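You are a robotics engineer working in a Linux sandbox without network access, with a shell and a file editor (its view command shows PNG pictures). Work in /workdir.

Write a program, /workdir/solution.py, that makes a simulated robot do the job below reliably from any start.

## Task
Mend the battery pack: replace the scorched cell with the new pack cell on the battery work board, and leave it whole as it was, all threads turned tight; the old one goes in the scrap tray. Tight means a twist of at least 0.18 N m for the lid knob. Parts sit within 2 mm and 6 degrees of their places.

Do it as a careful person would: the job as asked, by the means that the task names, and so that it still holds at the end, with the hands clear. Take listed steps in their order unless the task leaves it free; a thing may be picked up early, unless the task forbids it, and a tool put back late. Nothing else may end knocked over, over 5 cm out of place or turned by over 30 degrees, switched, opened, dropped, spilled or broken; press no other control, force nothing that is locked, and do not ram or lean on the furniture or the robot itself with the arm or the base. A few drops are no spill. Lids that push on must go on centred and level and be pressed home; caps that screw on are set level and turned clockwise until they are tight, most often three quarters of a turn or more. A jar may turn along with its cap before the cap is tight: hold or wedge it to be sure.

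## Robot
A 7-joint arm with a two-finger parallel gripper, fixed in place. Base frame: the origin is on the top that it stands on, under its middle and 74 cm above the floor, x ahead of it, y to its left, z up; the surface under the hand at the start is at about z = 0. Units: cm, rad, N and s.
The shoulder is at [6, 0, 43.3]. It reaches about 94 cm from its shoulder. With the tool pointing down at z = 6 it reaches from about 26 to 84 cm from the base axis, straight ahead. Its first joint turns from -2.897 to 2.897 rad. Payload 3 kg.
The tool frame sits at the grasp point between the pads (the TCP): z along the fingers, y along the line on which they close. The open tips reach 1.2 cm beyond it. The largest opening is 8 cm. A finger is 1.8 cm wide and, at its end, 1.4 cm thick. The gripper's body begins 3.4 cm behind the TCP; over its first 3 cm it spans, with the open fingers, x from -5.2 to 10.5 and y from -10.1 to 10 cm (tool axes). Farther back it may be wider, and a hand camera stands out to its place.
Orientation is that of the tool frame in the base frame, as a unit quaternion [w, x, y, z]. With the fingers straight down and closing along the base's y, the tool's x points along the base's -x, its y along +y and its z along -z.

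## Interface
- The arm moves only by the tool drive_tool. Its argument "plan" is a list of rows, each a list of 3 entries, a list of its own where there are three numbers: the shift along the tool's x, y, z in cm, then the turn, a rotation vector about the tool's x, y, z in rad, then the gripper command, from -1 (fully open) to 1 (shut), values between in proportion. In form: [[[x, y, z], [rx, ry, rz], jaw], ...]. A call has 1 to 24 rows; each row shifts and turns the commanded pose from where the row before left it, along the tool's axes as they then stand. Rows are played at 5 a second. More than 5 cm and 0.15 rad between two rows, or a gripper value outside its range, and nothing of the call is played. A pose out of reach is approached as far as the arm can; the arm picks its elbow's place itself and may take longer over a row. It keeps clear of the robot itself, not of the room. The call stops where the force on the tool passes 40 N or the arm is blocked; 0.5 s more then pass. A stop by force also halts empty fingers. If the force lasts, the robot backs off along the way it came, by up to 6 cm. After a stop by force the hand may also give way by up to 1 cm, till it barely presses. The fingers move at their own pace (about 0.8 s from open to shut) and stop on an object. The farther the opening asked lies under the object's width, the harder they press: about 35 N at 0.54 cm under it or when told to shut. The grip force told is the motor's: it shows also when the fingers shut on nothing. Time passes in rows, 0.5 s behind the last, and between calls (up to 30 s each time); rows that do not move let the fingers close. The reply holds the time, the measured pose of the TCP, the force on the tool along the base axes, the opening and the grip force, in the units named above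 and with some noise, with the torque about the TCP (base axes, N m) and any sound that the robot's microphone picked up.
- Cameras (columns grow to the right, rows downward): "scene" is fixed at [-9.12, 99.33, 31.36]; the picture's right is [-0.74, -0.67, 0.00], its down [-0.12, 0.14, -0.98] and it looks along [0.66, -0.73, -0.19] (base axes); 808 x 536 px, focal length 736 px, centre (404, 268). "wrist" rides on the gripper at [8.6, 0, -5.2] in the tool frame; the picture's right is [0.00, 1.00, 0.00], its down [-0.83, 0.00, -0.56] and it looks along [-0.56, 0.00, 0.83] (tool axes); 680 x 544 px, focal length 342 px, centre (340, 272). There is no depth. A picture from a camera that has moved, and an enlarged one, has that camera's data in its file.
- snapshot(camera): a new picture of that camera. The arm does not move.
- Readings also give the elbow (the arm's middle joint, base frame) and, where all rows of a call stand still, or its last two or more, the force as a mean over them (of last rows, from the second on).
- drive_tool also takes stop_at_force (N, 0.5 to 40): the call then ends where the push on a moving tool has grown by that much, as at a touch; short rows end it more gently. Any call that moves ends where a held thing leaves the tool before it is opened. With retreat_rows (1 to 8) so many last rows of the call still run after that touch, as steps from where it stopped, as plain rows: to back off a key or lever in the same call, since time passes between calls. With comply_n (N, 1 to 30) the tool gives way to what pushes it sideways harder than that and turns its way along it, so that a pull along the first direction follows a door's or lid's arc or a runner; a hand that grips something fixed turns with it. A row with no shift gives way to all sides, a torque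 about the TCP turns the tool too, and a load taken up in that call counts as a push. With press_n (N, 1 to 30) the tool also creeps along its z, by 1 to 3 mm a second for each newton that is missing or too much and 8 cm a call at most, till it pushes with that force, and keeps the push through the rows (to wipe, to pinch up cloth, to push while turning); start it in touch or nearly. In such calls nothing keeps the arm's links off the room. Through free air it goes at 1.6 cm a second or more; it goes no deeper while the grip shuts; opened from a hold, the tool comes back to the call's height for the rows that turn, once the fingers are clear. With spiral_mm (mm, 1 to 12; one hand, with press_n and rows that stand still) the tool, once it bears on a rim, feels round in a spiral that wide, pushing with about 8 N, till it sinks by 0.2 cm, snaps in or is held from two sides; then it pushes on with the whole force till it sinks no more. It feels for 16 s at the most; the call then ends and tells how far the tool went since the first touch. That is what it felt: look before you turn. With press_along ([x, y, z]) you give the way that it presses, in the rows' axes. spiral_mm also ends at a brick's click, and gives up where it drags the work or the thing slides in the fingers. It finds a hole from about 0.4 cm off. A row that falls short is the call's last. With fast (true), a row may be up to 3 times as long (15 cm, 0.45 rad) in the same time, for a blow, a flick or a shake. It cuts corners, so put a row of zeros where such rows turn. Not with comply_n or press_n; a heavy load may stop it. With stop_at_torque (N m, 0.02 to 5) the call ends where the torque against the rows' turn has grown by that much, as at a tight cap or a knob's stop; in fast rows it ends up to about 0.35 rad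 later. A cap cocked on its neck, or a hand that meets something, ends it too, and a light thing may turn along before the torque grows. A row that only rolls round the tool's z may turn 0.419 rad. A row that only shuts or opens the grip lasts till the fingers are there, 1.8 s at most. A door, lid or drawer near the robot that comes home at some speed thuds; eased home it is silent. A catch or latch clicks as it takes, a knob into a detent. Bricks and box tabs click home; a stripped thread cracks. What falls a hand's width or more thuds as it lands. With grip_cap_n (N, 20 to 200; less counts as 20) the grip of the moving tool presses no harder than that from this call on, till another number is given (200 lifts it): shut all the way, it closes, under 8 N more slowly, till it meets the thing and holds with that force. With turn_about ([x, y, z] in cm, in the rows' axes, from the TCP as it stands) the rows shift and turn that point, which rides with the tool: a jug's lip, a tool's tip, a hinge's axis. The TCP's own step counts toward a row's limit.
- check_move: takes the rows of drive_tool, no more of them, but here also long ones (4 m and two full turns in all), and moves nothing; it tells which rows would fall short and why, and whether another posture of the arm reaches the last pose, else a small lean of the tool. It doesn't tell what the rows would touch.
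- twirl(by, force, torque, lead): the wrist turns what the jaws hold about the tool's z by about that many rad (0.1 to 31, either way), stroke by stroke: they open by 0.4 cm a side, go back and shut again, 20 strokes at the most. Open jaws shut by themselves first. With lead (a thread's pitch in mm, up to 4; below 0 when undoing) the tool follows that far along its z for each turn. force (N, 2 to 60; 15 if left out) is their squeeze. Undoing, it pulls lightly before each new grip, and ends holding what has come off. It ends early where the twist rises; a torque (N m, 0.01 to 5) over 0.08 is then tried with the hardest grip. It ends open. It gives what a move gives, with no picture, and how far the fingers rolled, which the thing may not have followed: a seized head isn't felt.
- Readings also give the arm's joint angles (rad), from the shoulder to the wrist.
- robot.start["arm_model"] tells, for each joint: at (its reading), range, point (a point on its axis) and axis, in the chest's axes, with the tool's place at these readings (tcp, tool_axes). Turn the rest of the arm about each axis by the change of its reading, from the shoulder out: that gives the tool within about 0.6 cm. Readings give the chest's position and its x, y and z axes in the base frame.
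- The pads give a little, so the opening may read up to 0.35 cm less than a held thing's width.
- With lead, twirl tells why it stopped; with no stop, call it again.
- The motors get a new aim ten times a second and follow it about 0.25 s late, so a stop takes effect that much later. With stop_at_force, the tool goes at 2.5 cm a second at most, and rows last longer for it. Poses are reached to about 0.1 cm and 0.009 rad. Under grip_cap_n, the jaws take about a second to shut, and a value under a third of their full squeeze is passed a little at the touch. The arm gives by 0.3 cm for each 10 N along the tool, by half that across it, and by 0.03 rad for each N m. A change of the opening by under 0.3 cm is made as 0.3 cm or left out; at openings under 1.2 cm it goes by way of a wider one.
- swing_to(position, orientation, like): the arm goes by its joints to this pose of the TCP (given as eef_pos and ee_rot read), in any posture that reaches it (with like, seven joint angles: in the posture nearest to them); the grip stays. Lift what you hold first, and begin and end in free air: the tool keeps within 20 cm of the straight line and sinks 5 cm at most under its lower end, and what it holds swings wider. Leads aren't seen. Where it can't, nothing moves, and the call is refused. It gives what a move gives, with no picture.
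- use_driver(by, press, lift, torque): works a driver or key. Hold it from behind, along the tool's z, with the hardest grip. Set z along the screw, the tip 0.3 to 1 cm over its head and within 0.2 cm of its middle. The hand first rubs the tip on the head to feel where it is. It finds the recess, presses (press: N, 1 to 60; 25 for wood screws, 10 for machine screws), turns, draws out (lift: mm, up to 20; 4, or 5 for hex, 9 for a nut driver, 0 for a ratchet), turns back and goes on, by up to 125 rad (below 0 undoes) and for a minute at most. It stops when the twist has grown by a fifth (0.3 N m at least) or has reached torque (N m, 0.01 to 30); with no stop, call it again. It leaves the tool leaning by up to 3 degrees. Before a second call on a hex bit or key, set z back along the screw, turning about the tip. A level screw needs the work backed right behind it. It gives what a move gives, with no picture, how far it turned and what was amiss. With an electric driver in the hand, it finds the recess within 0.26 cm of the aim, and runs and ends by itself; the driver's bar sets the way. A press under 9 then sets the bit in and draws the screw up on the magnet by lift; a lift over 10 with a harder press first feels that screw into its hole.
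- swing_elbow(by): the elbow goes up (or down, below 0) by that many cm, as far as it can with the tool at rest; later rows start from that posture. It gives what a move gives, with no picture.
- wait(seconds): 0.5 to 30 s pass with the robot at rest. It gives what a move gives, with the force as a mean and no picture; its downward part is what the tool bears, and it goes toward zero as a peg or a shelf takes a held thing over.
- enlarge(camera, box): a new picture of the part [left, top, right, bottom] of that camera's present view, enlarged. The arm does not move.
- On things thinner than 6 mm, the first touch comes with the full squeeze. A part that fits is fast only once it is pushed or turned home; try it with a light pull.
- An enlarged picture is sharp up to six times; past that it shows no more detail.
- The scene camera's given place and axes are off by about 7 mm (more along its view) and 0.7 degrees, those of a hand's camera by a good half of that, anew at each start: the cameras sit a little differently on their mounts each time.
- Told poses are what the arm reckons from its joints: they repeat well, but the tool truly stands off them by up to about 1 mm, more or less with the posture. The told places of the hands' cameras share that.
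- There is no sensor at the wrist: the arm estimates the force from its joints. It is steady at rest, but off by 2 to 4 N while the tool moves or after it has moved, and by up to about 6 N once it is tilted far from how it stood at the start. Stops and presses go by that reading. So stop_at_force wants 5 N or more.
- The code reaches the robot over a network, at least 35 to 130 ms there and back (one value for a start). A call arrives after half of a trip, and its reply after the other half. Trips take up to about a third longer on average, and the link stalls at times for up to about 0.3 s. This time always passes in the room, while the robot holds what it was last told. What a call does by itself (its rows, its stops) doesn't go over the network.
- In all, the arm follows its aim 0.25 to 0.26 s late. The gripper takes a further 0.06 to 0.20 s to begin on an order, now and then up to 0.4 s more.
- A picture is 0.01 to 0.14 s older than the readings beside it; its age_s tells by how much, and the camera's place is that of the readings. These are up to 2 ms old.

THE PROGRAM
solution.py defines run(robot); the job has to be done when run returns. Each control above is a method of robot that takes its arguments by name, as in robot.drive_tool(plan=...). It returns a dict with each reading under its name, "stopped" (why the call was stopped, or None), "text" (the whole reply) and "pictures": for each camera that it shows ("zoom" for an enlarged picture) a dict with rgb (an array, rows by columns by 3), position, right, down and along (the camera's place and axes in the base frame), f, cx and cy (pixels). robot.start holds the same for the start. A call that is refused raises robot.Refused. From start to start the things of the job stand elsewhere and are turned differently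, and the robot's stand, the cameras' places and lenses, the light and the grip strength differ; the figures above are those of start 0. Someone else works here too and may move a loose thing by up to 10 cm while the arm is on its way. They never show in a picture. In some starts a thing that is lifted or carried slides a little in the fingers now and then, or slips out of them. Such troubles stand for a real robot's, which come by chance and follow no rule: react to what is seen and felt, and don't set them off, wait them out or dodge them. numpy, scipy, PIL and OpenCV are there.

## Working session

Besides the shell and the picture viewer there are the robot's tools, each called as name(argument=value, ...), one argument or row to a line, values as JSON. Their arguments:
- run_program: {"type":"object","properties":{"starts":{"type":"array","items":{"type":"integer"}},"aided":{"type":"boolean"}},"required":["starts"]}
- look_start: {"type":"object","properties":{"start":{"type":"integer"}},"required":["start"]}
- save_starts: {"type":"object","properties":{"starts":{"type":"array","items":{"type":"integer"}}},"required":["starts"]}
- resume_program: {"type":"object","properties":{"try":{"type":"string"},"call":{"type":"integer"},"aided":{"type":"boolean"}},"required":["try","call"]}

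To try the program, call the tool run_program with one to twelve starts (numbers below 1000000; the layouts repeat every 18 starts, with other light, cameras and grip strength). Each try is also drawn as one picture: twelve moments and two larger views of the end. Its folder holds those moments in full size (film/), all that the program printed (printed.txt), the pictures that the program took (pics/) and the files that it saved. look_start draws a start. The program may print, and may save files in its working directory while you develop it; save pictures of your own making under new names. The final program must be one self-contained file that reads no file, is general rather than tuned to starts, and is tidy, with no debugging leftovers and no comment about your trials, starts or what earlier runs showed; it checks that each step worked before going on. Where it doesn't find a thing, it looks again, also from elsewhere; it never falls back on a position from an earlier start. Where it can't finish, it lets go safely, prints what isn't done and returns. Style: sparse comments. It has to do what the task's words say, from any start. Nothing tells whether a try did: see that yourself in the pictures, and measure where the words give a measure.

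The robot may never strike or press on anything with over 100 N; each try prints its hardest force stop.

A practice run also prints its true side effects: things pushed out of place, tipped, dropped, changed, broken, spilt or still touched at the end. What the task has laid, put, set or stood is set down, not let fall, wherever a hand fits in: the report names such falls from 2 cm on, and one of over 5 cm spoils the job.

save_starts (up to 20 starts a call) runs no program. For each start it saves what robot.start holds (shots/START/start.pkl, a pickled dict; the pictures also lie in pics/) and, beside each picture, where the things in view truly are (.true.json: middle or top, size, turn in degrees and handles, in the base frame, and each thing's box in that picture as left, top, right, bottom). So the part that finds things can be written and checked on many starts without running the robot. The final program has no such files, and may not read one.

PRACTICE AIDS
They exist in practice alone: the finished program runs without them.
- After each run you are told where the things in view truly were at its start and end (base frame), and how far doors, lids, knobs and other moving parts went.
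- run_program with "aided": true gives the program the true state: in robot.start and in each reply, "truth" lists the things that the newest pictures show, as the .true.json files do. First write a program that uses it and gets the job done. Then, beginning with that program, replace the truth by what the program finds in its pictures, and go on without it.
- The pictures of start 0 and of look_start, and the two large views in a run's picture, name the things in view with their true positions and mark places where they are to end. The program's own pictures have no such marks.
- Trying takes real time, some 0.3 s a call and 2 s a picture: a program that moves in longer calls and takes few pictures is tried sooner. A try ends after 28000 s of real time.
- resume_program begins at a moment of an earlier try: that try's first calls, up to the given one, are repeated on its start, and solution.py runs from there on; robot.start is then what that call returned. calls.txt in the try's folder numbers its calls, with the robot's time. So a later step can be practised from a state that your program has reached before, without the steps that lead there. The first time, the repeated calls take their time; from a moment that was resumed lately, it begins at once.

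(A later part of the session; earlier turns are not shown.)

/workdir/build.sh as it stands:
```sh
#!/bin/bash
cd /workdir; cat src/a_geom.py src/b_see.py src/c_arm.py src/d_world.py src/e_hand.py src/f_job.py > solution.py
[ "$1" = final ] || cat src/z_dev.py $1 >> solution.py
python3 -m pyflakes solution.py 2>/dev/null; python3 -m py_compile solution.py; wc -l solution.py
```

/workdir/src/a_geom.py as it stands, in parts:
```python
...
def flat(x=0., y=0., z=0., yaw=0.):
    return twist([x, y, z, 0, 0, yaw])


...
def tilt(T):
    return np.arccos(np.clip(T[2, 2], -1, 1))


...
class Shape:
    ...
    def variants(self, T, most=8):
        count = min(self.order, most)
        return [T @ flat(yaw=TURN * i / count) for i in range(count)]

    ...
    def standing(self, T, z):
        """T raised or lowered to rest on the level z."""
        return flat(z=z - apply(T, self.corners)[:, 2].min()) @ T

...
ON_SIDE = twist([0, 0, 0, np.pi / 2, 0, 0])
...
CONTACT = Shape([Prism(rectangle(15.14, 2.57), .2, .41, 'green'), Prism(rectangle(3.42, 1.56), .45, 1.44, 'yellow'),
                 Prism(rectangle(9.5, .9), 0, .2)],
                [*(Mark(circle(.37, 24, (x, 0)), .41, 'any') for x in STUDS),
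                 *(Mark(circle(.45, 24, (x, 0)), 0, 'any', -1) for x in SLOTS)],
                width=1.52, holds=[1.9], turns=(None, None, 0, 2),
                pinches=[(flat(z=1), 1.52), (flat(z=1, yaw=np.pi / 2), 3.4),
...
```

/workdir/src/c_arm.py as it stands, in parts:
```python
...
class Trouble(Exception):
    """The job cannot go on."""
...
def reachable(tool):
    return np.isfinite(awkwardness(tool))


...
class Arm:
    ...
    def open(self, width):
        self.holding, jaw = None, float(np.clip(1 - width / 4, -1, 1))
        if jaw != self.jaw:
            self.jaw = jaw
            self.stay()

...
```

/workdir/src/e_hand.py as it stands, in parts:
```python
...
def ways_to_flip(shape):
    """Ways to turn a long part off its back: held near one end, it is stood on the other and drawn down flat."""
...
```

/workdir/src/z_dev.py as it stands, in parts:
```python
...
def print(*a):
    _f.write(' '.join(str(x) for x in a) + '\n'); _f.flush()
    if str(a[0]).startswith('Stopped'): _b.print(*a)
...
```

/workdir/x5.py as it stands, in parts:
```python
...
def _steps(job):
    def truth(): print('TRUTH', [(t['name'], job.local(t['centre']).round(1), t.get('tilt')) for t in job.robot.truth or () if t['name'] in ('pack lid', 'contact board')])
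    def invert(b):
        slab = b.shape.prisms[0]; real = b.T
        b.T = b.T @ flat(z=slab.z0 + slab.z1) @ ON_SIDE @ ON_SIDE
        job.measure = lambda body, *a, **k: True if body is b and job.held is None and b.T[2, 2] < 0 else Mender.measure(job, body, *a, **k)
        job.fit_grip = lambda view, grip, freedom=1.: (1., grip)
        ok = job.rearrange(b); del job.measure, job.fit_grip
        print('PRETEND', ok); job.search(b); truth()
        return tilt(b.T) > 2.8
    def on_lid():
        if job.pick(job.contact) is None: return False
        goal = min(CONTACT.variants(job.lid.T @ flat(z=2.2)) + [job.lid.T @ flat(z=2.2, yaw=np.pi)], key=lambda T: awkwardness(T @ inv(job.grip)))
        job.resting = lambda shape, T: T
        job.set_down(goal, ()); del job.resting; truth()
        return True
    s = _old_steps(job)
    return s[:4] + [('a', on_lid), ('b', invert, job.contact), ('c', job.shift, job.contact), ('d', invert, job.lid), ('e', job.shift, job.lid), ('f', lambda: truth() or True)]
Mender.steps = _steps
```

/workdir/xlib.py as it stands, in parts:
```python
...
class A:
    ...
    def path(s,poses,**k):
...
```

run_program(
  starts=[0,3,9,14],
  aided=true,
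)

```text
start 0: the program ran to its end; ended at 627 s after 370 calls; force stops 0; side effects: none; picture: runs/016_start0/film.png
truly, at the start (base frame, cm): pack cell middle [47.3, 38.8, 5.4], turned 180.0 degrees; pack cell middle [45.2, 38.8, 5.4], turned 180.0 degrees; pack cell middle [43.0, 38.8, 5.4], turned 180.0 degrees; pack cell middle [66.1, 41.4, 4.7], turned 138.0 degrees; pack cell middle [38.7, 38.8, 5.4], turned 180.0 degrees; pack lid middle [43.0, 38.8, 9.6], turned 180.0 degrees; lid knob middle [49.8, 38.8, 11.4], turned 180.0 degrees; lid knob middle [36.2, 38.8, 11.4], turned 180.0 degrees; scorched cell middle [40.9, 38.8, 5.4], turned 180.0 degrees; scrap top [22.5, 38.0, 1.8], turned 180.0 degrees; scrap tray middle [22.5, 38.0, 2.5], turned 180.0 degrees; cell case middle [43.0, 38.8, 6.4], turned 180.0 degrees; battery work board middle [43.0, 33.8, 1.6], turned -180.0 degrees
truly, at the end (base frame, cm): pack cell middle [47.3, 38.8, 5.5], turned -180.0 degrees; pack cell middle [45.2, 38.8, 5.5], turned -180.0 degrees; pack cell middle [43.0, 38.8, 5.5], turned -180.0 degrees; pack cell middle [66.1, 41.4, 4.7], turned 138.0 degrees; pack cell middle [38.7, 38.8, 5.5], turned 180.0 degrees; contact board middle [23.8, 53.4, 3.0], turned -180.0 degrees; pack lid middle [23.9, 53.6, 1.1], turned -180.0 degrees; lid knob middle [53.0, 50.7, 0.8], turned -90.0 degrees; lid knob middle [37.9, 51.6, 0.8], turned -83.0 degrees; scorched cell middle [40.9, 38.8, 5.5], turned -180.0 degrees; scrap top [22.5, 38.0, 1.8], turned -180.0 degrees; scrap tray middle [22.5, 38.0, 2.5], turned -180.0 degrees; cell case middle [43.0, 38.8, 6.4], turned 180.0 degrees; battery work board middle [43.0, 33.8, 1.6], turned -180.0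 degrees
Stopped: repeated attempts failed. Not done: b; c; d; e; f

start 3: the program ran to its end; ended at 622 s after 355 calls; force stops 0; side effects: none; picture: runs/016_start3/film.png
truly, at the start (base frame, cm): pack cell middle [57.7, -23.8, 5.4], turned 0.0 degrees; pack cell middle [59.8, -23.8, 5.4], turned 0.0 degrees; pack cell middle [62.0, -23.8, 5.4], turned 0.0 degrees; pack cell middle [73.9, -24.7, 4.7], turned 129.0 degrees; pack cell middle [66.3, -23.8, 5.4], turned 0.0 degrees; pack lid middle [62.0, -23.8, 9.6], turned 0.0 degrees; lid knob middle [55.2, -23.8, 11.4], turned 0.0 degrees; lid knob middle [68.8, -23.8, 11.4], turned 0.0 degrees; scorched cell middle [64.1, -23.8, 5.4], turned 0.0 degrees; scrap top [82.5, -23.0, 1.8], turned 0.0 degrees; battery pack leaflet middle [61.8, 3.1, 13.3], turned 1.0 degrees; battery work board middle [62.0, -18.8, 1.6], turned 0.0 degrees; cell case middle [62.0, -23.8, 6.4], turned 0.0 degrees
truly, at the end (base frame, cm): pack cell middle [57.7, -23.8, 5.5], turned 1.0 degrees; pack cell middle [59.8, -23.8, 5.5], turned 1.0 degrees; pack cell middle [62.0, -23.8, 5.5], turned 1.0 degrees; pack cell middle [73.9, -24.7, 4.7], turned 129.0 degrees; pack cell middle [66.2, -23.8, 5.5], turned 0.0 degrees; contact board middle [62.3, -41.7, 3.0], turned 0.0 degrees; pack lid middle [62.1, -41.8, 1.1], turned 0.0 degrees; lid knob middle [54.0, -33.9, 0.8], turned -1.0 degrees; lid knob middle [68.0, -33.8, 0.8], turned 1.0 degrees; scorched cell middle [64.1, -23.8, 5.5], turned 1.0 degrees; cell case middle [62.0, -23.8, 6.4], turned 0.0 degrees; battery work board middle [62.0, -18.8, 1.6], turned 0.0 degrees; scrap tray middle [82.5, -23.0, 2.5], turned 0.0 degrees
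Stopped: repeated attempts failed. Not done: b; c; d; e; f

start 9: the program ran to its end; ended at 619 s after 358 calls; force stops 0; side effects: none; picture: runs/016_start9/film.png
truly, at the start (base frame, cm): pack cell middle [57.6, 16.9, 5.4], turned 45.0 degrees; pack cell middle [59.1, 18.4, 5.4], turned 45.0 degrees; pack cell middle [60.7, 20.0, 5.4], turned 45.0 degrees; pack cell middle [40.7, 2.7, 4.7], turned -180.0 degrees; pack cell middle [63.7, 23.0, 5.4], turned 45.0 degrees; pack lid middle [60.7, 20.0, 9.6], turned 45.0 degrees; lid knob middle [55.9, 15.2, 11.4], turned 45.0 degrees; lid knob middle [65.5, 24.8, 11.4], turned 45.0 degrees; scorched cell middle [62.2, 21.5, 5.4], turned 45.0 degrees; scrap top [74.6, 35.0, 1.8], turned 45.0 degrees; battery pack leaflet middle [40.8, 40.2, 13.3], turned 48.0 degrees; battery work board middle [57.1, 23.5, 1.6], turned 45.0 degrees
truly, at the end (base frame, cm): pack cell middle [57.6, 16.9, 5.5], turned 45.0 degrees; pack cell middle [59.2, 18.5, 5.5], turned 45.0 degrees; pack cell middle [60.7, 20.0, 5.5], turned 45.0 degrees; pack cell middle [40.7, 2.7, 4.7], turned -180.0 degrees; pack cell middle [63.7, 23.0, 5.5], turned 45.0 degrees; contact board middle [73.6, 7.3, 3.0], turned 46.0 degrees; pack lid middle [73.4, 7.3, 1.1], turned 45.0 degrees; lid knob middle [62.1, 7.3, 0.8], turned 45.0 degrees; lid knob middle [72.0, 17.2, 0.8], turned 45.0 degrees; scorched cell middle [62.2, 21.5, 5.5], turned 45.0 degrees; scrap top [74.6, 35.0, 1.8], turned 45.0 degrees; cell case middle [60.7, 20.0, 6.4], turned 45.0 degrees; battery work board middle [57.1, 23.5, 1.6], turned 45.0 degrees; scrap tray middle [74.6, 35.0, 2.5], turned 45.0 degrees
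Stopped: repeated attempts failed. Not done: b; c; d; e; f

start 14: the program ran to its end; ended at 686 s after 395 calls; force stops 0; side effects: none; picture: runs/016_start14/film.png
truly, at the start (base frame, cm): pack cell middle [54.1, 6.3, 5.4], turned 45.0 degrees; pack cell middle [55.6, 7.8, 5.4], turned 45.0 degrees; pack cell middle [57.1, 9.4, 5.4], turned 45.0 degrees; pack cell middle [46.3, -6.3, 4.7], turned -125.0 degrees; pack cell middle [60.2, 12.4, 5.4], turned 45.0 degrees; pack lid middle [57.1, 9.4, 9.6], turned 45.0 degrees; lid knob middle [52.3, 4.5, 11.4], turned 45.0 degrees; lid knob middle [61.9, 14.2, 11.4], turned 45.0 degrees; scorched cell middle [58.6, 10.9, 5.4], turned 45.0 degrees; scrap top [71.1, 24.4, 1.8], turned 45.0 degrees; battery pack leaflet middle [35.2, 27.8, 13.3], turned 38.0 degrees; battery work board middle [53.6, 12.9, 1.6], turned 45.0 degrees; cell case middle [57.1, 9.4, 6.4], turned 45.0 degrees
truly, at the end (base frame, cm): pack cell middle [54.1, 6.3, 5.5], turned 45.0 degrees; pack cell middle [55.6, 7.8, 5.5], turned 45.0 degrees; pack cell middle [57.2, 9.3, 5.5], turned 45.0 degrees; pack cell middle [46.3, -6.3, 4.7], turned -125.0 degrees; pack cell middle [60.2, 12.4, 5.5], turned 45.0 degrees; contact board middle [68.5, -4.8, 3.0], turned 45.0 degrees; pack lid middle [68.5, -4.8, 1.1], turned 45.0 degrees; lid knob middle [61.3, -0.6, 0.8], turned 91.0 degrees; lid knob middle [70.4, 7.3, 0.8], turned 91.0 degrees; scorched cell middle [58.7, 10.9, 5.5], turned 45.0 degrees; scrap top [71.1, 24.4, 1.8], turned 45.0 degrees; cell case middle [57.1, 9.3, 6.4], turned 45.0 degrees; battery work board middle [53.6, 12.9, 1.6], turned 45.0 degrees; scrap tray middle [71.1, 24.4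, 2.5], turned 45.0 degrees
Stopped: repeated attempts failed. Not done: b; c; d; e; f
```

```bash
cd /workdir && for s in 0 9; do grep -n -m1 -A28 "rearrange contact" runs/016_start$s/log.txt | cut -c1-220; done; cat > t23.py <<'EOF'
from bm import *
# where and in which headings is the flip feasible?
w=next(ways_to_flip(CONTACT))
for p in ([30,0],[45,0],[60,0],[70,0],[78,0]):
    row=''
    for yaw in np.arange(0,360,22.5):
        T=flat(*p,0,np.radians(yaw)); inv_=CONTACT.standing(T@ON_SIDE@ON_SIDE,0)
        row+=' '+('g' if reachable(inv_@w.grasp) else '.')+''.join('p' if reachable(T@q) else '.' for q in w.path[::18])
    print(p,row)
EOF
python3 t23.py
```

```text
281:>> rearrange contact board
282-<< rearrange contact board False [  19.14  -14.65    2.81 -179.74  179.83] cpu 0.6
283-PRETEND False
284->> search contact board
285->> look_closely 
286-#182 290.6 drive 15  [ 19.22 -14.54  17.05] w2.10 e [-0.07 -0.11  0.05] [-2. -1.  1.] F [-0.3, 2.1, 0.5] 0.16 g 2.9 0.1 q7 -2.621 
287-#183 291.7 swing 0 {'by': 30} [ 19.24 -14.55  17.06] w2.10 e [-0.09 -0.1   0.06] [-2. -1.  3.] F [-1.2, 3.7, -0.6] -0.13 g 2.9 0.0 q7 -2.779 out of reach, approached as far as the arm can: row 1
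288-#184 292.5 drive 1  [ 19.24 -14.53  17.05] w2.10 e [-0.09 -0.12  0.05] [-2. -1.  3.] F [-1.2, 3.7, -0.6] -0.14 g 2.9 0.2 q7 -2.777 
289-#185 293.3 drive 1 {'stop_at_force': 14} [ 19.24 -14.53  17.04] w2.10 e [-0.09 -0.12  0.04] [-2. -1.  1.] F [-1.2, 3.7, -0.6] -0.13 g 2.9 0.1 q7 -2.777 
290-#186 snapshot 
291-#187 297.5 drive 18  [ 19.24 -14.5   17.04] w0.00 e [-0.09 -0.15  0.04] [-0. -0.  3.] F [-1.0, 2.0, -1.8] -0.04 g 2.9 0.1 q7 -0.955 
292-#188 298.3 drive 1  [ 19.23 -14.5   17.06] w0.00 e [-0.09 -0.15  0.06] [-0. -0.  6.] F [-1.0, 1.9, -1.8] -0.05 g 2.9 0.0 q7 -0.956 
293-#189 299.1 drive 1 {'stop_at_force': 14} [ 19.23 -14.5   17.05] w0.00 e [-0.09 -0.15  0.05] [-0. -0.  6.] F [-1.1, 2.0, -1.8] -0.04 g 2.9 0.0 q7 -0.956 
294-#190 snapshot 
295-#191 303.4 drive 18  [ 19.17 -14.49  16.97] w-2.10 e [-0.03 -0.16 -0.03] [-0.  4.  3.] F [-0.4, 1.8, -0.6] -0.06 g 2.9 0.0 q7 0.878 
296-#192 304.6 swing 0 {'by': 30} [ 19.2  -14.5   17.01] w-2.10 e [-0.06 -0.15  0.01] [-0.  2.  3.] F [-2.3, 2.1, 0.4] -0.15 g 2.9 0.0 q7 1.098 out of reach, approached as far as the arm can: row 1
297-#193 305.4 drive 1  [ 19.19 -14.48  17.  ] w-2.09 e [-0.05 -0.17  0.  ] [-0.  2.  5.] F [-2.2, 1.7, 0.1] -0.16 g 2.9 0.1 q7 1.094 
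298-#194 306.2 drive 1 {'stop_at_force': 14} [ 19.19 -14.48  17.  ] w-2.10 e [-0.05 -0.17  0.  ] [-0.  2.  3.] F [-2.2, 1.7, 0.2] -0.17 g 2.9 0.0 q7 1.094 
299-#195 snapshot 
300-<< look_closely    cpu 7.0
301-<< search contact board  [ 19.12 -14.65   2.22   0.37   0.11] cpu 7.0
302-TRUTH [('pack cell', array([-4.3, -0.1,  5.5]), 0), ('pack cell', array([-2.2, -0.1,  5.5]), 0), ('pack cell', array([-0. , -0.1,  5.5]), 0), ('pack cell', array([-23.1,  -2.6,   4.7]), 0), ('pack cell', array([ 4.3,
303-TRUTH [('contact board', array([ 19.2, -14.7,   3. ]), 0), ('pack lid', array([ 19.1, -14.9,   1.1]), 0)]
304->> rearrange contact board
305-<< rearrange contact board False [  19.12  -14.65    2.83 -179.63  179.89] cpu 0.5
306-PRETEND False
307->> search contact board
308->> look_closely 
309-#196 314.5 drive 1  [ 19.2  -14.48  17.  ] w-2.10 e [-0.07 -0.17  0.  ] [-0.  2.  3.] F [-2.2, 1.7, 0.2] -0.16 g 2.9 0.0 q7 1.094 
266:>> rearrange contact board
267-<< rearrange contact board False [   0.18  -18.16    2.82 -179.05  179.8 ] cpu 0.6
268-PRETEND False
269->> search contact board
270->> look_closely 
271-#167 272.3 drive 22  [  0.21 -18.21  16.98] w-2.10 e [ 0.06 -0.01 -0.02] [0. 1. 4.] F [0.2, 0.2, -0.6] -0.04 g 2.92 0.1 q7 1.15 
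272-#168 273.1 swing 0 {'by': 30} [  0.24 -18.2   17.03] w-2.10 e [0.07 0.02 0.03] [0. 1. 4.] F [0.4, 0.7, -0.6] 0.0 g 2.92 0.0 q7 1.148 out of reach, approached as far as the arm can: row 1
273-#169 273.9 drive 1  [  0.24 -18.2   17.02] w-2.10 e [0.07 0.02 0.02] [0. 1. 4.] F [0.3, 0.8, -0.6] 0.0 g 2.92 0.0 q7 1.148 
274-#170 274.6 drive 1 {'stop_at_force': 14} [  0.24 -18.2   17.02] w-2.10 e [0.07 0.02 0.02] [0. 1. 4.] F [0.3, 0.8, -0.5] 0.01 g 2.92 0.1 q7 1.148 
275-#171 snapshot 
276-#172 278.9 drive 18  [  0.22 -18.22  17.03] w0.00 e [ 0.06 -0.01  0.03] [-3.  3.  1.] F [-2.3, -0.3, 0.7] -0.04 g 2.92 0.0 q7 -0.705 
277-#173 279.6 drive 1  [  0.22 -18.2   17.05] w-0.00 e [0.05 0.01 0.05] [-3.  3. -2.] F [-2.3, -0.3, 0.7] -0.04 g 2.92 0.0 q7 -0.703 
278-#174 280.4 drive 1 {'stop_at_force': 14} [  0.22 -18.2   17.05] w-0.00 e [0.05 0.01 0.05] [-3.  3. -2.] F [-2.3, -0.3, 0.7] -0.05 g 2.92 0.2 q7 -0.703 
279-#175 snapshot 
280-#176 284.6 drive 18  [  0.24 -18.2   17.05] w2.10 e [0.06 0.02 0.05] [1. 0. 4.] F [-1.5, 0.5, -1.4] -0.03 g 2.92 0.1 q7 -2.587 
281-#177 285.9 swing 0 {'by': 30} [  0.22 -18.19  17.01] w2.10 e [0.04 0.01 0.01] [ 5. -0.  2.] F [-0.1, 0.0, -0.3] -0.1 g 2.92 0.1 q7 -2.791 out of reach, approached as far as the arm can: row 1
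282-#178 286.6 drive 1  [  0.24 -18.18  16.99] w2.10 e [ 0.05  0.03 -0.01] [ 3. -0.  2.] F [-0.1, -0.1, -0.2] -0.1 g 2.92 0.1 q7 -2.791 
283-#179 287.4 drive 1 {'stop_at_force': 14} [  0.24 -18.18  16.99] w2.10 e [ 0.05  0.03 -0.01] [ 3. -0.  2.] F [0.0, 0.0, -0.1] -0.1 g 2.92 0.1 q7 -2.791 
284-#180 snapshot 
285-<< look_closely    cpu 8.2
286-<< search contact board  [  0.16 -18.14   2.25   1.02   0.21] cpu 8.2
287-TRUTH [('pack cell', array([-2.1,  0.1,  5.5]), 0), ('pack cell', array([0. , 0.1, 5.5]), 0), ('pack cell', array([-26.4,   2. ,   4.7]), 0), ('pack cell', array([4.3, 0.1, 5.5]), 0), ('contact board', array([  0.2, 
288-TRUTH [('contact board', array([  0.2, -18. ,   3. ]), 0), ('pack lid', array([  0. , -17.8,   1.1]), 0)]
289->> rearrange contact board
290-<< rearrange contact board False [   0.16  -18.14    2.86 -178.98  179.79] cpu 0.6
291-PRETEND False
292->> search contact board
293->> look_closely 
294-#181 296.9 drive 1  [  0.24 -18.18  17.  ] w2.10 e [ 0.08  0.02 -0.  ] [ 3. -0.  2.] F [0.0, 0.0, -0.2] -0.11 g 2.92 0.1 q7 -2.791 
[30, 0]  gppp gppp gpp. gpp. gpp. gpp. gpp. .... g... .... gpp. gpp. gpp. gpp. gppp gppp
[45, 0]  gppp gppp gpp. gpp. gppp gppp gppp ...p ...p ...p gppp gppp gppp gppp gppp gppp
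[60, 0]  .ppp gppp gp.. g... g..p g..p gp.p ...p ...p ...p gppp gppp gppp gppp gppp gppp
[70, 0]  ...p ..p. .... .... g..p g..p g..p ...p ...p ...p gppp gppp gppp .ppp .ppp ..pp
[78, 0]  .... .... .... .... ...p g..p g.pp ...p ...p ...p gppp gppp .ppp ...p ...p ....
```

```bash
cd /workdir && python3 - <<'EOF'
s=open('x5.py').read()
s=s.replace("CONTACT.variants(job.lid.T @ flat(z=2.2)) + [job.lid.T @ flat(z=2.2, yaw=np.pi)]","[job.lid.T @ flat(z=2.2, yaw=a) for a in (-1.57, 1.57)]")
s=s.replace("[('a', on_lid), ('b', invert, job.contact), ('c', job.shift, job.contact), ('d', invert, job.lid), ('e', job.shift, job.lid), ","[('d', invert, job.lid), ('e', job.shift, job.lid), ('a', on_lid), ('b', invert, job.contact), ('c', job.shift, job.contact), ")
s=s.replace("        return tilt(b.T) > 2.8","        if not ok: raise Trouble('no way')\n        return tilt(b.T) > 2.8")
open('x5.py','w').write(s)
EOF
./build.sh x5.py
```

```text
1822 solution.py
```

run_program(
  starts=[0,3,9,14],
  aided=true,
)

```text
start 0: the program ran to its end; ended at 492 s after 290 calls; force stops 0; side effects: none; picture: runs/017_start0/film.png
truly, at the start (base frame, cm): pack cell middle [47.3, 38.8, 5.4], turned 180.0 degrees; pack cell middle [45.2, 38.8, 5.4], turned 180.0 degrees; pack cell middle [43.0, 38.8, 5.4], turned 180.0 degrees; pack cell middle [66.1, 41.4, 4.7], turned 138.0 degrees; pack cell middle [38.7, 38.8, 5.4], turned 180.0 degrees; pack lid middle [43.0, 38.8, 9.6], turned 180.0 degrees; lid knob middle [49.8, 38.8, 11.4], turned 180.0 degrees; lid knob middle [36.2, 38.8, 11.4], turned 180.0 degrees; scorched cell middle [40.9, 38.8, 5.4], turned 180.0 degrees; scrap top [22.5, 38.0, 1.8], turned 180.0 degrees; scrap tray middle [22.5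, 38.0, 2.5], turned 180.0 degrees; cell case middle [43.0, 38.8, 6.4], turned 180.0 degrees; battery work board middle [43.0, 33.8, 1.6], turned -180.0 degrees
truly, at the end (base frame, cm): pack cell middle [47.3, 38.8, 5.5], turned -179.0 degrees; pack cell middle [45.1, 38.8, 5.5], turned -179.0 degrees; pack cell middle [43.0, 38.8, 5.5], turned -179.0 degrees; pack cell middle [66.1, 41.4, 4.7], turned 138.0 degrees; pack cell middle [38.7, 38.8, 5.5], turned -180.0 degrees; contact board middle [6.8, 53.3, 0.8], turned 136.0 degrees; pack lid middle [22.3, 54.5, 1.1], turned 0.0 degrees; lid knob middle [53.9, 49.6, 0.8], turned -90.0 degrees; lid knob middle [38.9, 51.6, 0.8], turned -89.0 degrees; scorched cell middle [40.8, 38.8, 5.5], turned -179.0 degrees; scrap top [22.5, 38.0, 1.8], turned -180.0 degrees; scrap tray middle [22.5, 38.0, 2.5], turned -180.0 degrees
Stopped: no way. Not done: b; c; f

start 3: the program ran to its end; ended at 500 s after 292 calls; force stops 0; side effects: none; picture: runs/017_start3/film.png
truly, at the start (base frame, cm): pack cell middle [57.7, -23.8, 5.4], turned 0.0 degrees; pack cell middle [59.8, -23.8, 5.4], turned 0.0 degrees; pack cell middle [62.0, -23.8, 5.4], turned 0.0 degrees; pack cell middle [73.9, -24.7, 4.7], turned 129.0 degrees; pack cell middle [66.3, -23.8, 5.4], turned 0.0 degrees; pack lid middle [62.0, -23.8, 9.6], turned 0.0 degrees; lid knob middle [55.2, -23.8, 11.4], turned 0.0 degrees; lid knob middle [68.8, -23.8, 11.4], turned 0.0 degrees; scorched cell middle [64.1, -23.8, 5.4], turned 0.0 degrees; scrap top [82.5, -23.0, 1.8], turned 0.0 degrees; battery pack leaflet middle [61.8, 3.1, 13.3], turned 1.0 degrees; battery work board middle [62.0, -18.8, 1.6], turned 0.0 degrees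; cell case middle [62.0, -23.8, 6.4], turned 0.0 degrees
truly, at the end (base frame, cm): pack cell middle [57.7, -23.8, 5.5], turned 0.0 degrees; pack cell middle [59.8, -23.8, 5.5], turned 0.0 degrees; pack cell middle [62.0, -23.8, 5.5], turned 1.0 degrees; pack cell middle [73.9, -24.7, 4.7], turned 129.0 degrees; pack cell middle [66.2, -23.8, 5.5], turned 0.0 degrees; contact board middle [42.0, -38.9, 0.8], turned 46.0 degrees; pack lid middle [65.7, -41.8, 1.1], turned 0.0 degrees; lid knob middle [54.0, -33.9, 0.8], turned -1.0 degrees; lid knob middle [67.1, -33.7, 0.8], turned 0.0 degrees; scorched cell middle [64.1, -23.8, 5.5], turned 0.0 degrees; scrap top [82.5, -23.0, 1.8], turned 0.0 degrees; cell case middle [62.0, -23.8, 6.4], turned 0.0 degrees; battery work board middle [62.0, -18.8, 1.6], turned 0.0 degrees
Stopped: no way. Not done: b; c; f

start 9: the program ran to its end; ended at 502 s after 291 calls; force stops 0; side effects: none; picture: runs/017_start9/film.png
truly, at the start (base frame, cm): pack cell middle [57.6, 16.9, 5.4], turned 45.0 degrees; pack cell middle [59.1, 18.4, 5.4], turned 45.0 degrees; pack cell middle [60.7, 20.0, 5.4], turned 45.0 degrees; pack cell middle [40.7, 2.7, 4.7], turned -180.0 degrees; pack cell middle [63.7, 23.0, 5.4], turned 45.0 degrees; pack lid middle [60.7, 20.0, 9.6], turned 45.0 degrees; lid knob middle [55.9, 15.2, 11.4], turned 45.0 degrees; lid knob middle [65.5, 24.8, 11.4], turned 45.0 degrees; scorched cell middle [62.2, 21.5, 5.4], turned 45.0 degrees; scrap top [74.6, 35.0, 1.8], turned 45.0 degrees; battery pack leaflet middle [40.8, 40.2, 13.3], turned 48.0 degrees; battery work board middle [57.1, 23.5, 1.6], turned 45.0 degrees
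truly, at the end (base frame, cm): pack cell middle [57.6, 17.0, 5.5], turned 45.0 degrees; pack cell middle [59.2, 18.5, 5.5], turned 45.0 degrees; pack cell middle [60.7, 20.0, 5.5], turned 46.0 degrees; pack cell middle [40.7, 2.7, 4.7], turned -180.0 degrees; pack cell middle [63.7, 23.0, 5.5], turned 45.0 degrees; contact board middle [59.9, -8.9, 0.8], turned 48.0 degrees; pack lid middle [76.1, 8.5, 1.1], turned 46.0 degrees; lid knob middle [61.5, 6.6, 0.8], turned 45.0 degrees; lid knob middle [72.1, 17.2, 0.8], turned 45.0 degrees; scorched cell middle [62.2, 21.5, 5.5], turned 46.0 degrees; scrap top [74.6, 35.0, 1.8], turned 45.0 degrees; cell case middle [60.7, 20.0, 6.4], turned 45.0 degrees; battery work board middle [57.1, 23.5, 1.6], turned 45.0 degrees
Stopped: no way. Not done: b; c; f

start 14: the program ran to its end; ended at 567 s after 325 calls; force stops 0; side effects: none; picture: runs/017_start14/film.png
truly, at the start (base frame, cm): pack cell middle [54.1, 6.3, 5.4], turned 45.0 degrees; pack cell middle [55.6, 7.8, 5.4], turned 45.0 degrees; pack cell middle [57.1, 9.4, 5.4], turned 45.0 degrees; pack cell middle [46.3, -6.3, 4.7], turned -125.0 degrees; pack cell middle [60.2, 12.4, 5.4], turned 45.0 degrees; pack lid middle [57.1, 9.4, 9.6], turned 45.0 degrees; lid knob middle [52.3, 4.5, 11.4], turned 45.0 degrees; lid knob middle [61.9, 14.2, 11.4], turned 45.0 degrees; scorched cell middle [58.6, 10.9, 5.4], turned 45.0 degrees; scrap top [71.1, 24.4, 1.8], turned 45.0 degrees; battery pack leaflet middle [35.2, 27.8, 13.3], turned 38.0 degrees; battery work board middle [53.6, 12.9, 1.6], turned 45.0 degrees; cell case middle [57.1, 9.4, 6.4], turned 45.0 degrees
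truly, at the end (base frame, cm): pack cell middle [54.1, 6.3, 5.5], turned 45.0 degrees; pack cell middle [55.6, 7.8, 5.5], turned 45.0 degrees; pack cell middle [57.1, 9.4, 5.5], turned 46.0 degrees; pack cell middle [46.3, -6.3, 4.7], turned -125.0 degrees; pack cell middle [60.1, 12.4, 5.5], turned 45.0 degrees; contact board middle [50.0, -16.1, 0.8], turned 1.0 degrees; pack lid middle [70.2, -4.4, 1.1], turned 45.0 degrees; lid knob middle [59.9, -2.0, 0.8], turned 91.0 degrees; lid knob middle [70.5, 7.2, 0.8], turned 90.0 degrees; scorched cell middle [58.6, 10.9, 5.5], turned 46.0 degrees; scrap top [71.1, 24.4, 1.8], turned 45.0 degrees; cell case middle [57.1, 9.4, 6.4], turned 45.0 degrees; battery work board middle [53.6, 12.9, 1.6], turned 45.0 degrees
Stopped: no way. Not done: b; c; f
```

```bash
cd /workdir && for s in 0 3 9 14; do echo == $s; awk '/>> rearrange lid/{f=1} f' runs/017_start$s/log.txt | grep -E "^<< (rearrange|take|park|set_down|search|pick|seize|check_grip)|PRETEND|^TRUTH|stopped" | grep -v "pack cell'" | cut -c1-170 | head -24; done; awk '/>> set_down lid/{c++} c==2' runs/017_start9/log.txt | head -24 | cut -c1-200
```

```text
== 0
<< seize lid True [  18.03  -15.78    2.17 -179.75  180.  ] cpu 0.1 grip [ -4.08  -0.01  -3.81  -0.22 134.73] seen [ -4.08  -0.01  -3.81  -0.22 134.73] 1.0
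<< take lid True [  18.03  -15.78    2.17 -179.75  180.  ] cpu 0.2
<< check_grip lid  [  25.93  -15.79    9.91 -179.67   74.55] cpu 0.0 grip [ -4.08  -0.01  -3.81  -0.22 134.73] seen [ -4.08  -0.01  -3.81  -0.22 134.73] 1.0
<< set_down lid True [  18.35  -15.77    0.   -179.59    0.  ] cpu 0.3
<< park lid  [  18.35  -15.77    0.   -179.59    0.  ] cpu 1.0
<< rearrange lid True [  18.35  -15.77    0.   -179.59    0.  ] cpu 2.4
PRETEND True
<< search lid  [ 18.9  -15.79   2.17   0.47 180.  ] cpu 8.8
TRUTH [('contact board', array([ 0. , -0.1,  9.5]), 0), ('pack lid', array([ 18.9, -15.9,   1.1]), 180)]
<< seize lid True [ 18.81 -15.7    2.17   0.27 180.  ] cpu 0.1 grip [ -4.05   0.01  -3.84   0.33 134.71] seen [ -4.14   0.01  -3.83   0.45 134.43] 0.99
<< take lid True [ 18.81 -15.7    2.17   0.27 180.  ] cpu 0.2
<< check_grip lid  [ 26.89 -15.75   9.97 180.    74.69] cpu 0.9 grip [ -4.05   0.01  -3.84   0.33 134.71] seen [ -4.14   0.01  -3.83   0.45 134.43] 0.99
<< set_down lid True [  19.    -15.77    0.   -179.77    0.  ] cpu 1.1
<< park lid  [  19.    -15.77    0.   -179.77    0.  ] cpu 1.8
<< rearrange lid True [  19.    -15.77    0.   -179.77    0.  ] cpu 3.6
<< pick lid  [  19.    -15.77    0.   -179.77    0.  ] cpu 3.6
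<< seize lid True [  18.85  -15.77   -0.   -179.81    0.  ] cpu 0.1 grip [ 0.03 -0.01 -1.62  0.03  0.13] seen [ 0.02 -0.   -1.57  0.03  0.07] 0.5
<< take lid True [  18.85  -15.77   -0.   -179.81    0.  ] cpu 0.2
<< pick lid  [  18.85  -15.77   -0.   -179.81    0.  ] cpu 0.2
<< check_grip lid  [  18.99  -15.78    2.22 -179.81    0.02] cpu 0.1 grip [ 0.03 -0.01 -1.62  0.03  0.13] seen [ 0.02 -0.   -1.57  0.03  0.07] 0.5
<< set_down lid True [  19.02  -15.79    0.   -179.7     0.  ] cpu 0.2
<< park lid  [  19.02  -15.79    0.   -179.7     0.  ] cpu 0.4
<< seize contact board True [-0.05 -0.05  8.7   0.3   0.  ] cpu 0.1 grip [-0.01 -0.01 -1.9   0.11  0.08] seen [-0.01 -0.   -1.87  0.12  0.15] 0.74
<< take contact board True [-0.05 -0.05  8.7   0.3   0.  ] cpu 0.2
== 3
<< seize lid True [   0.23  -17.95    2.17 -179.82  180.  ] cpu 0.1 grip [ -4.14  -0.03  -3.92   0.13 135.06] seen [ -4.14  -0.03  -3.92   0.13 135.06] 1.0
<< take lid True [   0.23  -17.95    2.17 -179.82  180.  ] cpu 0.2
<< check_grip lid  [  9.98 -18.96   9.89   0.31  74.59] cpu 0.0 grip [ -4.14  -0.03  -3.92   0.13 135.06] seen [ -4.14  -0.03  -3.92   0.13 135.06] 1.0
<< set_down lid True [  2.1  -19.03   0.     0.26   0.  ] cpu 0.3
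<< park lid  [  2.1  -19.03   0.     0.26   0.  ] cpu 0.9
<< rearrange lid True [  2.1  -19.03   0.     0.26   0.  ] cpu 2.0
PRETEND True
<< search lid  [   3.07  -19.03    2.17 -179.77  180.  ] cpu 9.2
TRUTH [('contact board', array([0. , 0.1, 9.5]), 0), ('pack lid', array([  3.2, -19. ,   1.1]), 180)]
<< seize lid True [   3.    -18.98    2.17 -179.48  180.  ] cpu 0.1 grip [ -4.03  -0.05  -3.88  -0.6  134.61] seen [ -4.1   -0.05  -3.86  -0.57 134.27] 0.97
<< take lid True [   3.    -18.98    2.17 -179.48  180.  ] cpu 0.2
<< check_grip lid  [ 11.02 -18.92  10.02   0.5   74.25] cpu 0.8 grip [ -4.03  -0.05  -3.88  -0.6  134.61] seen [ -4.1   -0.05  -3.86  -0.57 134.27] 0.97
<< set_down lid True [  3.19 -19.02   0.     0.18   0.  ] cpu 1.0
<< park lid  [  3.19 -19.02   0.     0.18   0.  ] cpu 1.6
<< rearrange lid True [  3.19 -19.02   0.     0.18   0.  ] cpu 2.7
<< pick lid  [  3.19 -19.02   0.     0.18   0.  ] cpu 2.7
<< seize lid True [  3.15 -19.02  -0.     0.24   0.  ] cpu 0.1 grip [-0.04 -0.02 -1.58  0.16 -0.06] seen [-0.06 -0.02 -1.51  0.15 -0.11] 0.45
<< take lid True [  3.15 -19.02  -0.     0.24   0.  ] cpu 0.2
<< pick lid  [  3.15 -19.02  -0.     0.24   0.  ] cpu 0.2
<< check_grip lid  [  2.09 -17.89   2.25   0.25   0.02] cpu 0.1 grip [-0.04 -0.02 -1.58  0.16 -0.06] seen [-0.06 -0.02 -1.51  0.15 -0.11] 0.45
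<< set_down lid True [  2.32 -17.98   0.     0.23   0.  ] cpu 0.2
<< park lid  [  2.32 -17.98   0.     0.23   0.  ] cpu 0.3
<< seize contact board True [-0.14  0.    8.7   0.18  0.  ] cpu 0.1 grip [ 0.   -0.01 -2.01  0.2  -0.05] seen [-0.01 -0.01 -1.95  0.2   0.12] 0.77
<< take contact board True [-0.14  0.    8.7   0.18  0.  ] cpu 0.3
== 9
<< seize lid True [   0.12  -18.11    2.17 -179.33  180.  ] cpu 0.0 grip [ -4.06   0.02  -3.84  -0.12 134.62] seen [ -4.06   0.02  -3.84  -0.12 134.62] 1.0
<< take lid True [   0.12  -18.11    2.17 -179.33  180.  ] cpu 0.2
<< check_grip lid  [  8.92 -18.95   9.92   0.53  74.4 ] cpu 0.0 grip [ -4.06   0.02  -3.84  -0.12 134.62] seen [ -4.06   0.02  -3.84  -0.12 134.62] 1.0
<< set_down lid True [  1.06 -19.06   0.     0.58   0.  ] cpu 0.3
<< park lid  [  1.06 -19.06   0.     0.58   0.  ] cpu 1.0
<< rearrange lid True [  1.06 -19.06   0.     0.58   0.  ] cpu 2.5
PRETEND True
<< search lid  [   1.51  -19.08    2.17 -179.36  180.  ] cpu 8.9
TRUTH [('contact board', array([0. , 0.1, 9.5]), 0), ('pack lid', array([  1.5, -18.9,   1.1]), 180)]
<< seize lid True [   1.63  -19.13    2.17 -179.37  180.  ] cpu 0.1 grip [ -4.07   0.02  -3.85  -0.02 134.75] seen [ -4.1    0.02  -3.77  -0.04 134.85] 0.98
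<< take lid True [   1.63  -19.13    2.17 -179.37  180.  ] cpu 0.2
<< check_grip lid  [  9.82 -18.97   9.94   0.73  74.26] cpu 0.8 grip [ -4.12  -0.    -3.75  -0.37 134.54] seen [ -4.12  -0.    -3.75  -0.37 134.54] 0.98
<< set_down lid True [  2.21 -19.09   0.     0.36   0.  ] cpu 1.1
<< park lid  [  2.21 -19.09   0.     0.36   0.  ] cpu 1.7
<< rearrange lid True [  2.21 -19.09   0.     0.36   0.  ] cpu 3.2
<< pick lid  [  2.21 -19.09   0.     0.36   0.  ] cpu 3.2
<< seize lid True [  2.11 -19.11  -0.     0.47   0.  ] cpu 0.1 grip [-0.04  0.   -1.62 -0.17  0.29] seen [-0.06  0.   -1.59 -0.17  0.14] 0.51
<< take lid True [  2.11 -19.11  -0.     0.47   0.  ] cpu 0.2
<< pick lid  [  2.11 -19.11  -0.     0.47   0.  ] cpu 0.2
<< check_grip lid  [  2.1  -19.09   2.19   0.49   0.01] cpu 0.1 grip [-0.04  0.   -1.62 -0.17  0.29] seen [-0.06  0.   -1.59 -0.17  0.14] 0.51
<< set_down lid True [  2.13 -19.07   0.     0.73   0.  ] cpu 0.2
<< park lid  [  2.13 -19.07   0.     0.73   0.  ] cpu 0.4
<< seize contact board True [0.05 0.   8.7  0.06 0.  ] cpu 0.1 grip [ 0.01  0.   -1.89 -0.09  0.12] seen [ 0.01  0.   -1.9  -0.09  0.1 ] 0.74
<< take contact board True [0.05 0.   8.7  0.06 0.  ] cpu 0.3
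== 14
<< seize lid True [ -2.05 -18.03   2.17 179.91 180.  ] cpu 0.1 grip [ -4.04   0.03  -3.82   0.4  134.77] seen [ -4.04   0.03  -3.82   0.4  134.77] 1.0
<< take lid True [ -2.05 -18.03   2.17 179.91 180.  ] cpu 0.2
<< check_grip lid  [  5.85 -18.94  10.     0.36  74.6 ] cpu 0.0 grip [ -4.04   0.03  -3.82   0.4  134.77] seen [ -4.04   0.03  -3.82   0.4  134.77] 1.0
<< set_down lid True [ -1.91 -19.03   0.    -0.18   0.  ] cpu 0.3
<< park lid  [ -1.91 -19.03   0.    -0.18   0.  ] cpu 0.8
<< rearrange lid True [ -1.91 -19.03   0.    -0.18   0.  ] cpu 2.1
PRETEND True
<< search lid  [ -1.41 -19.     2.17 179.86 180.  ] cpu 8.6
TRUTH [('pack lid', array([ -1.3, -19.2,   1.8]), 175)]
<< seize lid True [ -1.35 -19.03   2.17 179.9  180.  ] cpu 0.1 grip [ -4.15   0.01  -3.95  -0.01 134.58] seen [ -4.16   0.01  -3.85  -0.02 134.47] 0.97
<< take lid True [ -1.35 -19.03   2.17 179.9  180.  ] cpu 0.2
#186 334.7 drive 24  [ -7.04 -19.04  11.37] w-1.38 e [10.63 10.5  -4.03] [  840.  -117. -1230.] F [0.0, 0.2, -4.6] 0.04 g 0.0 25.2 q7 0.641 stopped in row 5: the held thi
<< search lid  [ -1.61 -18.89   2.17 179.59 180.  ] cpu 7.8
<< seize lid True [ -1.58 -18.95   2.17 179.71 180.  ] cpu 0.1 grip [ -4.12  -0.05  -4.02  -1.19 134.9 ] seen [ -4.12  -0.04  -3.91  -1.13 134.79] 1.0
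<< take lid True [ -1.58 -18.95   2.17 179.71 180.  ] cpu 0.2
<< check_grip lid  [  5.73 -18.93   9.83   0.03  75.35] cpu 0.9 grip [ -4.19  -0.01  -3.82  -0.2  135.51] seen [ -4.19  -0.01  -3.82  -0.2  135.51] 1.0
<< set_down lid True [ -2.2  -18.98   0.    -0.13   0.  ] cpu 1.1
<< park lid  [ -2.2  -18.98   0.    -0.13   0.  ] cpu 1.6
<< rearrange lid True [ -2.2  -18.98   0.    -0.13   0.  ] cpu 2.8
<< pick lid  [ -2.2  -18.98   0.    -0.13   0.  ] cpu 2.8
<< seize lid True [ -2.23 -18.96  -0.    -0.18   0.  ] cpu 0.1 grip [-0.11 -0.   -1.61  0.03 -0.09] seen [-0.13  0.   -1.59  0.02  0.15] 0.44
<< take lid True [ -2.23 -18.96  -0.    -0.18   0.  ] cpu 0.2
<< pick lid  [ -2.23 -18.96  -0.    -0.18   0.  ] cpu 0.2
<< check_grip lid  [ -2.07 -18.96   2.17  -0.18   0.04] cpu 0.1 grip [-0.11 -0.   -1.61  0.03 -0.09] seen [-0.13  0.   -1.59  0.02  0.15] 0.44
>> set_down lid
#155 259.8 drive 24  [-19.4  -18.29  15.42] w-1.58 e [0.18 0.03 0.01] [0. 3. 6.] F [-0.6, 1.8, -1.2] -0.05 g 3.59 31.0 q7 0.672 
#156 265.1 drive 24  [-11.81 -18.92  15.42] w1.30 e [0.07 0.03 0.02] [-3. -1.  1.] F [-1.0, -0.2, -1.8] 0.04 g 3.59 31.1 q7 -1.761 
#157 266.5 drive 4  [-10.58 -19.04  15.43] w1.70 e [0.07 0.02 0.03] [-3.  3.  2.] F [-0.9, 0.6, -1.2] -0.06 g 3.59 30.2 q7 -2.117 
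#158 267.8 swing 0 {'by': 30} [-10.59 -19.07  15.43] w1.70 e [ 0.09 -0.01  0.03] [-3.  3.  1.] F [-1.1, -0.1, -0.8] 0.05 g 3.59 30.6 q7 -2.354 out of reach, approached as far as the arm can: row 1
#159 272.7 drive 22  [  7.64 -18.97  15.37] w1.69 e [ 0.02  0.07 -0.03] [ 2.  3. 10.] F [-2.7, -0.8, 0.9] -0.05 g 3.59 31.1 q7 -2.443 
#160 273.5 drive 1 {'stop_at_force': 14} [  7.66 -18.95  15.37] w1.69 e [ 0.02  0.1  -0.03] [ 2.  3. 10.] F [-2.4, -0.9, 0.4] -0.08 g 3.59 31.4 q7 -2.443 
#161 snapshot 
<< check_grip lid  [  8.92 -18.95   9.92   0.53  74.4 ] cpu 0.0 grip [ -4.06   0.02  -3.84  -0.12 134.62] seen [ -4.06   0.02  -3.84  -0.12 134.62] 1.0
#162 275.1 drive 5 {'stop_at_force': 12} [  7.68 -18.94  14.01] w1.70 e [0.03 0.11 0.01] [ 1.  3. 11.] F [-1.2, 1.3, 1.7] -0.05 g 3.59 30.7 q7 -2.464 
#163 276.6 drive 5 {'stop_at_force': 8} [  7.7  -18.97  13.35] w1.71 e [0.07 0.11 0.05] [ 2.  2. 12.] F [-2.2, -0.4, 4.2] -0.18 g 3.59 31.8 q7 -2.473 
#164 282.6 drive 24 {'stop_at_force': 20} [ -2.74 -18.99   6.97] w0.82 e [0.06 0.08 0.1 ] [ 6. -7.  5.] F [-0.1, 1.1, 2.4] 0.0 g 3.59 31.0 q7 -1.456 
#165 285.5 drive 12 {'stop_at_force': 20} [ -3.98 -19.05   1.64] w-0.04 e [0.1  0.04 0.14] [ 6. -6.  9.] F [-0.3, 0.8, 0.5] -0.01 g 3.59 31.0 q7 -1.044 
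#166 286.4 drive 1  [ -3.99 -19.02   1.51] w-0.05 e [0.08 0.05 0.01] [3. 1. 7.] F [0.4, -0.3, -0.6] 0.06 g 5.0 0.1 q7 -1.037 
#167 288.2 drive 6  [ -3.95 -19.01   6.04] w-0.05 e [0.11 0.09 0.04] [3. 1. 7.] F [-0.6, 0.3, -0.5] 0.0 g 5.0 0.0 q7 -1.04 
#168 snapshot 
   fit measure [0.67]
<< measure lid True [  1.06 -19.06   0.     0.58   0.  ] cpu 0.0
<< set_down lid True [  1.06 -19.06   0.     0.58   0.  ] cpu 0.3
<< park lid  [  1.06 -19.06   0.     0.58   0.  ] cpu 1.0
<< rearrange lid True [  1.06 -19.06   0.     0.58   0.  ] cpu 2.5
PRETEND True
>> search lid
>> look_closely 
```

```bash
cd /workdir && awk '/>> set_down contact/{f=1} f' runs/017_start9/log.txt | grep -v "snapshot\|pack cell'" | cut -c1-170 | head -30
```

```text
>> set_down contact board
#240 418.4 drive 14  [  2.21 -19.06  14.14] w1.47 e [0.04 0.07 0.04] [2. 2. 5.] F [-1.4, 0.0, 0.6] 0.07 g 1.51 30.9 q7 -2.189 
#241 419.3 drive 2  [  2.23 -19.1   12.08] w1.47 e [0.08 0.06 0.08] [ 3. -0.  3.] F [-0.9, 0.6, -1.5] -0.03 g 1.51 30.7 q7 -2.185 
#242 422.6 drive 14 {'stop_at_force': 14} [  2.2  -19.09   6.31] w1.47 e [0.05 0.04 0.02] [2. 2. 3.] F [-1.6, 1.0, -0.2] -0.02 g 1.51 31.6 q7 -2.18 
   fit fit_grip [0.7]
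   fit fit_grip [0.71]
   fit fit_grip [0.72]
<< check_grip contact board  [  2.21 -19.11   4.43  90.81   0.21] cpu 0.1 grip [ 0.01  0.   -1.89 -0.09  0.12] seen [ 0.01  0.   -1.9  -0.09  0.1 ] 0.74
#244 424.4 drive 5 {'stop_at_force': 12} [  2.25 -19.11   4.91] w1.47 e [0.1  0.05 0.02] [2. 2. 5.] F [-1.3, 0.2, -0.9] -0.04 g 1.51 31.4 q7 -2.178 
#245 425.9 drive 5 {'stop_at_force': 8} [  2.23 -19.08   4.14] w1.47 e [0.05 0.07 0.15] [ 3. -0.  3.] F [-2.2, 0.3, 1.5] 0.03 g 1.51 31.3 q7 -2.176 
#246 426.9 drive 1  [  2.22 -19.07   4.01] w1.47 e [0.04 0.07 0.02] [1. 0. 3.] F [-0.5, -0.4, 1.2] 0.03 g 2.92 0.0 q7 -2.176 
#247 428.6 drive 6  [  2.23 -19.08   8.47] w1.47 e [ 0.05  0.07 -0.02] [ 3. -0.  3.] F [-0.9, 0.1, -2.5] -0.01 g 2.92 0.1 q7 -2.19 
   fit measure [0.82]
<< measure contact board True [  2.21 -19.13   2.26  90.84   0.19] cpu 0.0
<< set_down contact board True [  2.21 -19.13   2.26  90.84   0.19] cpu 0.3
TRUTH [('contact board', array([  2.3, -19. ,   3. ]), 0), ('pack lid', array([  2.8, -18.9,   1.1]), 0)]
>> rearrange contact board
>> take contact board
#249 430.8 drive 1  [  2.23 -19.1    8.46] w1.47 e [ 0.06  0.06 -0.03] [ 3. -0.  3.] F [-0.8, 0.2, -2.6] -0.01 g 3.93 0.1 q7 -2.19 
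#250 431.5 drive 1  [  2.13 -15.55   8.46] w1.44 e [-0.07  0.05 -0.03] [ 2. -4.  6.] F [-1.8, 1.4, -0.2] -0.04 g 3.93 0.0 q7 -2.149 
#251 432.3 drive 1  [  2.2  -15.58   8.5 ] w1.44 e [0.   0.07 0.01] [ 3. -2.  6.] F [-1.8, 1.9, 0.3] -0.05 g 3.93 0.0 q7 -2.15 
#252 433.2 drive 2 {'stop_at_force': 14} [  2.23 -15.61   7.84] w1.44 e [0.04 0.07 0.01] [ 3. -2.  6.] F [-2.0, 1.0, -1.3] -0.04 g 3.93 0.0 q7 -2.149 
#254 436.6 drive 14 {'stop_at_force': 10} [  2.26 -15.58   2.87] w1.44 e [0.04 0.11 0.04] [ 3. -2.  6.] F [-0.6, -0.1, -0.5] 0.05 g 3.93 0.2 q7 -2.143 
#255 437.4 drive 1  [  2.13 -15.63   2.78] w1.44 e [0.03 0.03 0.  ] [ 3. -2. 10.] F [-0.3, 0.2, -1.5] 0.07 g 3.93 0.1 q7 -2.145 
#256 438.7 drive 2  [  2.13 -15.63   2.78] w1.44 e [0.03 0.03 0.  ] [ 3. -2. 10.] F [-0.4, 0.1, -1.4] 0.06 g 2.52 31.1 q7 -2.145 
   fit seize [0.25]
<< seize contact board True [  2.22 -19.14   2.87 -89.16 179.81] cpu 0.1 grip [ -3.44  -0.     0.09   1.01 179.89] seen [ -3.44  -0.     0.09   1.01 179.89] 1.0
#258 440.4 drive 5  [  2.11 -15.61   4.3 ] w1.44 e [0.02 0.03 0.02] [ 3. -2. 10.] F [-1.7, 1.2, -1.2] -0.08 g 2.52 31.0 q7 -2.143 
<< take contact board True [  2.22 -19.14   2.87 -89.16 179.81] cpu 0.1
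>> park contact board
```

```bash
cd /workdir && ./build.sh x4.py && cat st.py ev.py | head -60
```

```text
1831 solution.py
import sys,glob,pickle,re,numpy as np
np.set_printoptions(suppress=True,precision=2,linewidth=200)
for d in sorted(glob.glob(f'/workdir/runs/{sys.argv[1]}_start*'),key=lambda d:int(d.split('start')[1])):
    try: L=open(d+'/log.txt').read().split('\n')
    except Exception: print(d,'no log'); continue
    rec=pickle.load(open(d+'/rec.pkl','rb')); q=np.array([x['joint angles'] for n,k,x in rec if 'joint angles' in x])
    c=lambda p:sum(bool(re.search(p,l)) for l in L)
    F=max(np.linalg.norm(x['force']) for n,k,x in rec if 'force' in x)
    print(d.split('/')[-1],'search',c('^>> search'),'take',c('^>> take'),'rearr',c('^>> rearr'),'lowerF',c('^<< lower_on.*False'),'sitsF',c('^<< sits.*False'),'measF',c('^<< measure.*False'),'lost',c('left the tool'),'spiral',c('spiral_mm'),'tight',c('^>> tighten'),'elbow',c('swing'),'F %.0f'%F,'q5-7',q.min(0)[4:],q.max(0)[4:],[l for l in L if l.startswith(('Stopped','END','Traceback'))])
import sys,re
run=sys.argv[1]; pat=sys.argv[2] if len(sys.argv)>2 else r'INJECT|left the tool|<< (search|take|sits|rearrange|lower_on|set_down|comes_off|screw_on|tighten)|Stopped|Traceback|Error'
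n=0; last=None
L=open(f'/workdir/runs/{run}/log.txt').read().split('\n')
for i,l in enumerate(L):
    m=re.match(r'#(\d+)',l)
    if m: n=int(m.group(1))
    if re.search(pat,l):
        l=re.sub(r' +',' ',l.replace('np.float64','').replace('array','')).replace('[ ','[').replace('<< ','').replace(' ]',']')
        l=re.sub(r' cpu [\d.]+','',l)
        if l.startswith('#'): l='REAL SLIP '+l[:50]
        if l.startswith('search') and L[i+1].startswith('TRUTH'):
            nm=[k for k in('knob','pack lid','contact','scorched','pack cell','tray') if k.split()[-1] in l]
            ts=re.findall(r"\('([^']*)', array\(\[([^\]]*)\]\), (\w+)\)",L[i+1])
            l+='  T: '+'; '.join(re.sub(r' +','',p)+'/'+t for a,p,t in ts if nm and nm[0] in a and not(a=='pack cell' and re.sub(r' +','',p).endswith(('5.5','5.4'))))
        print(n,l[:170])
```

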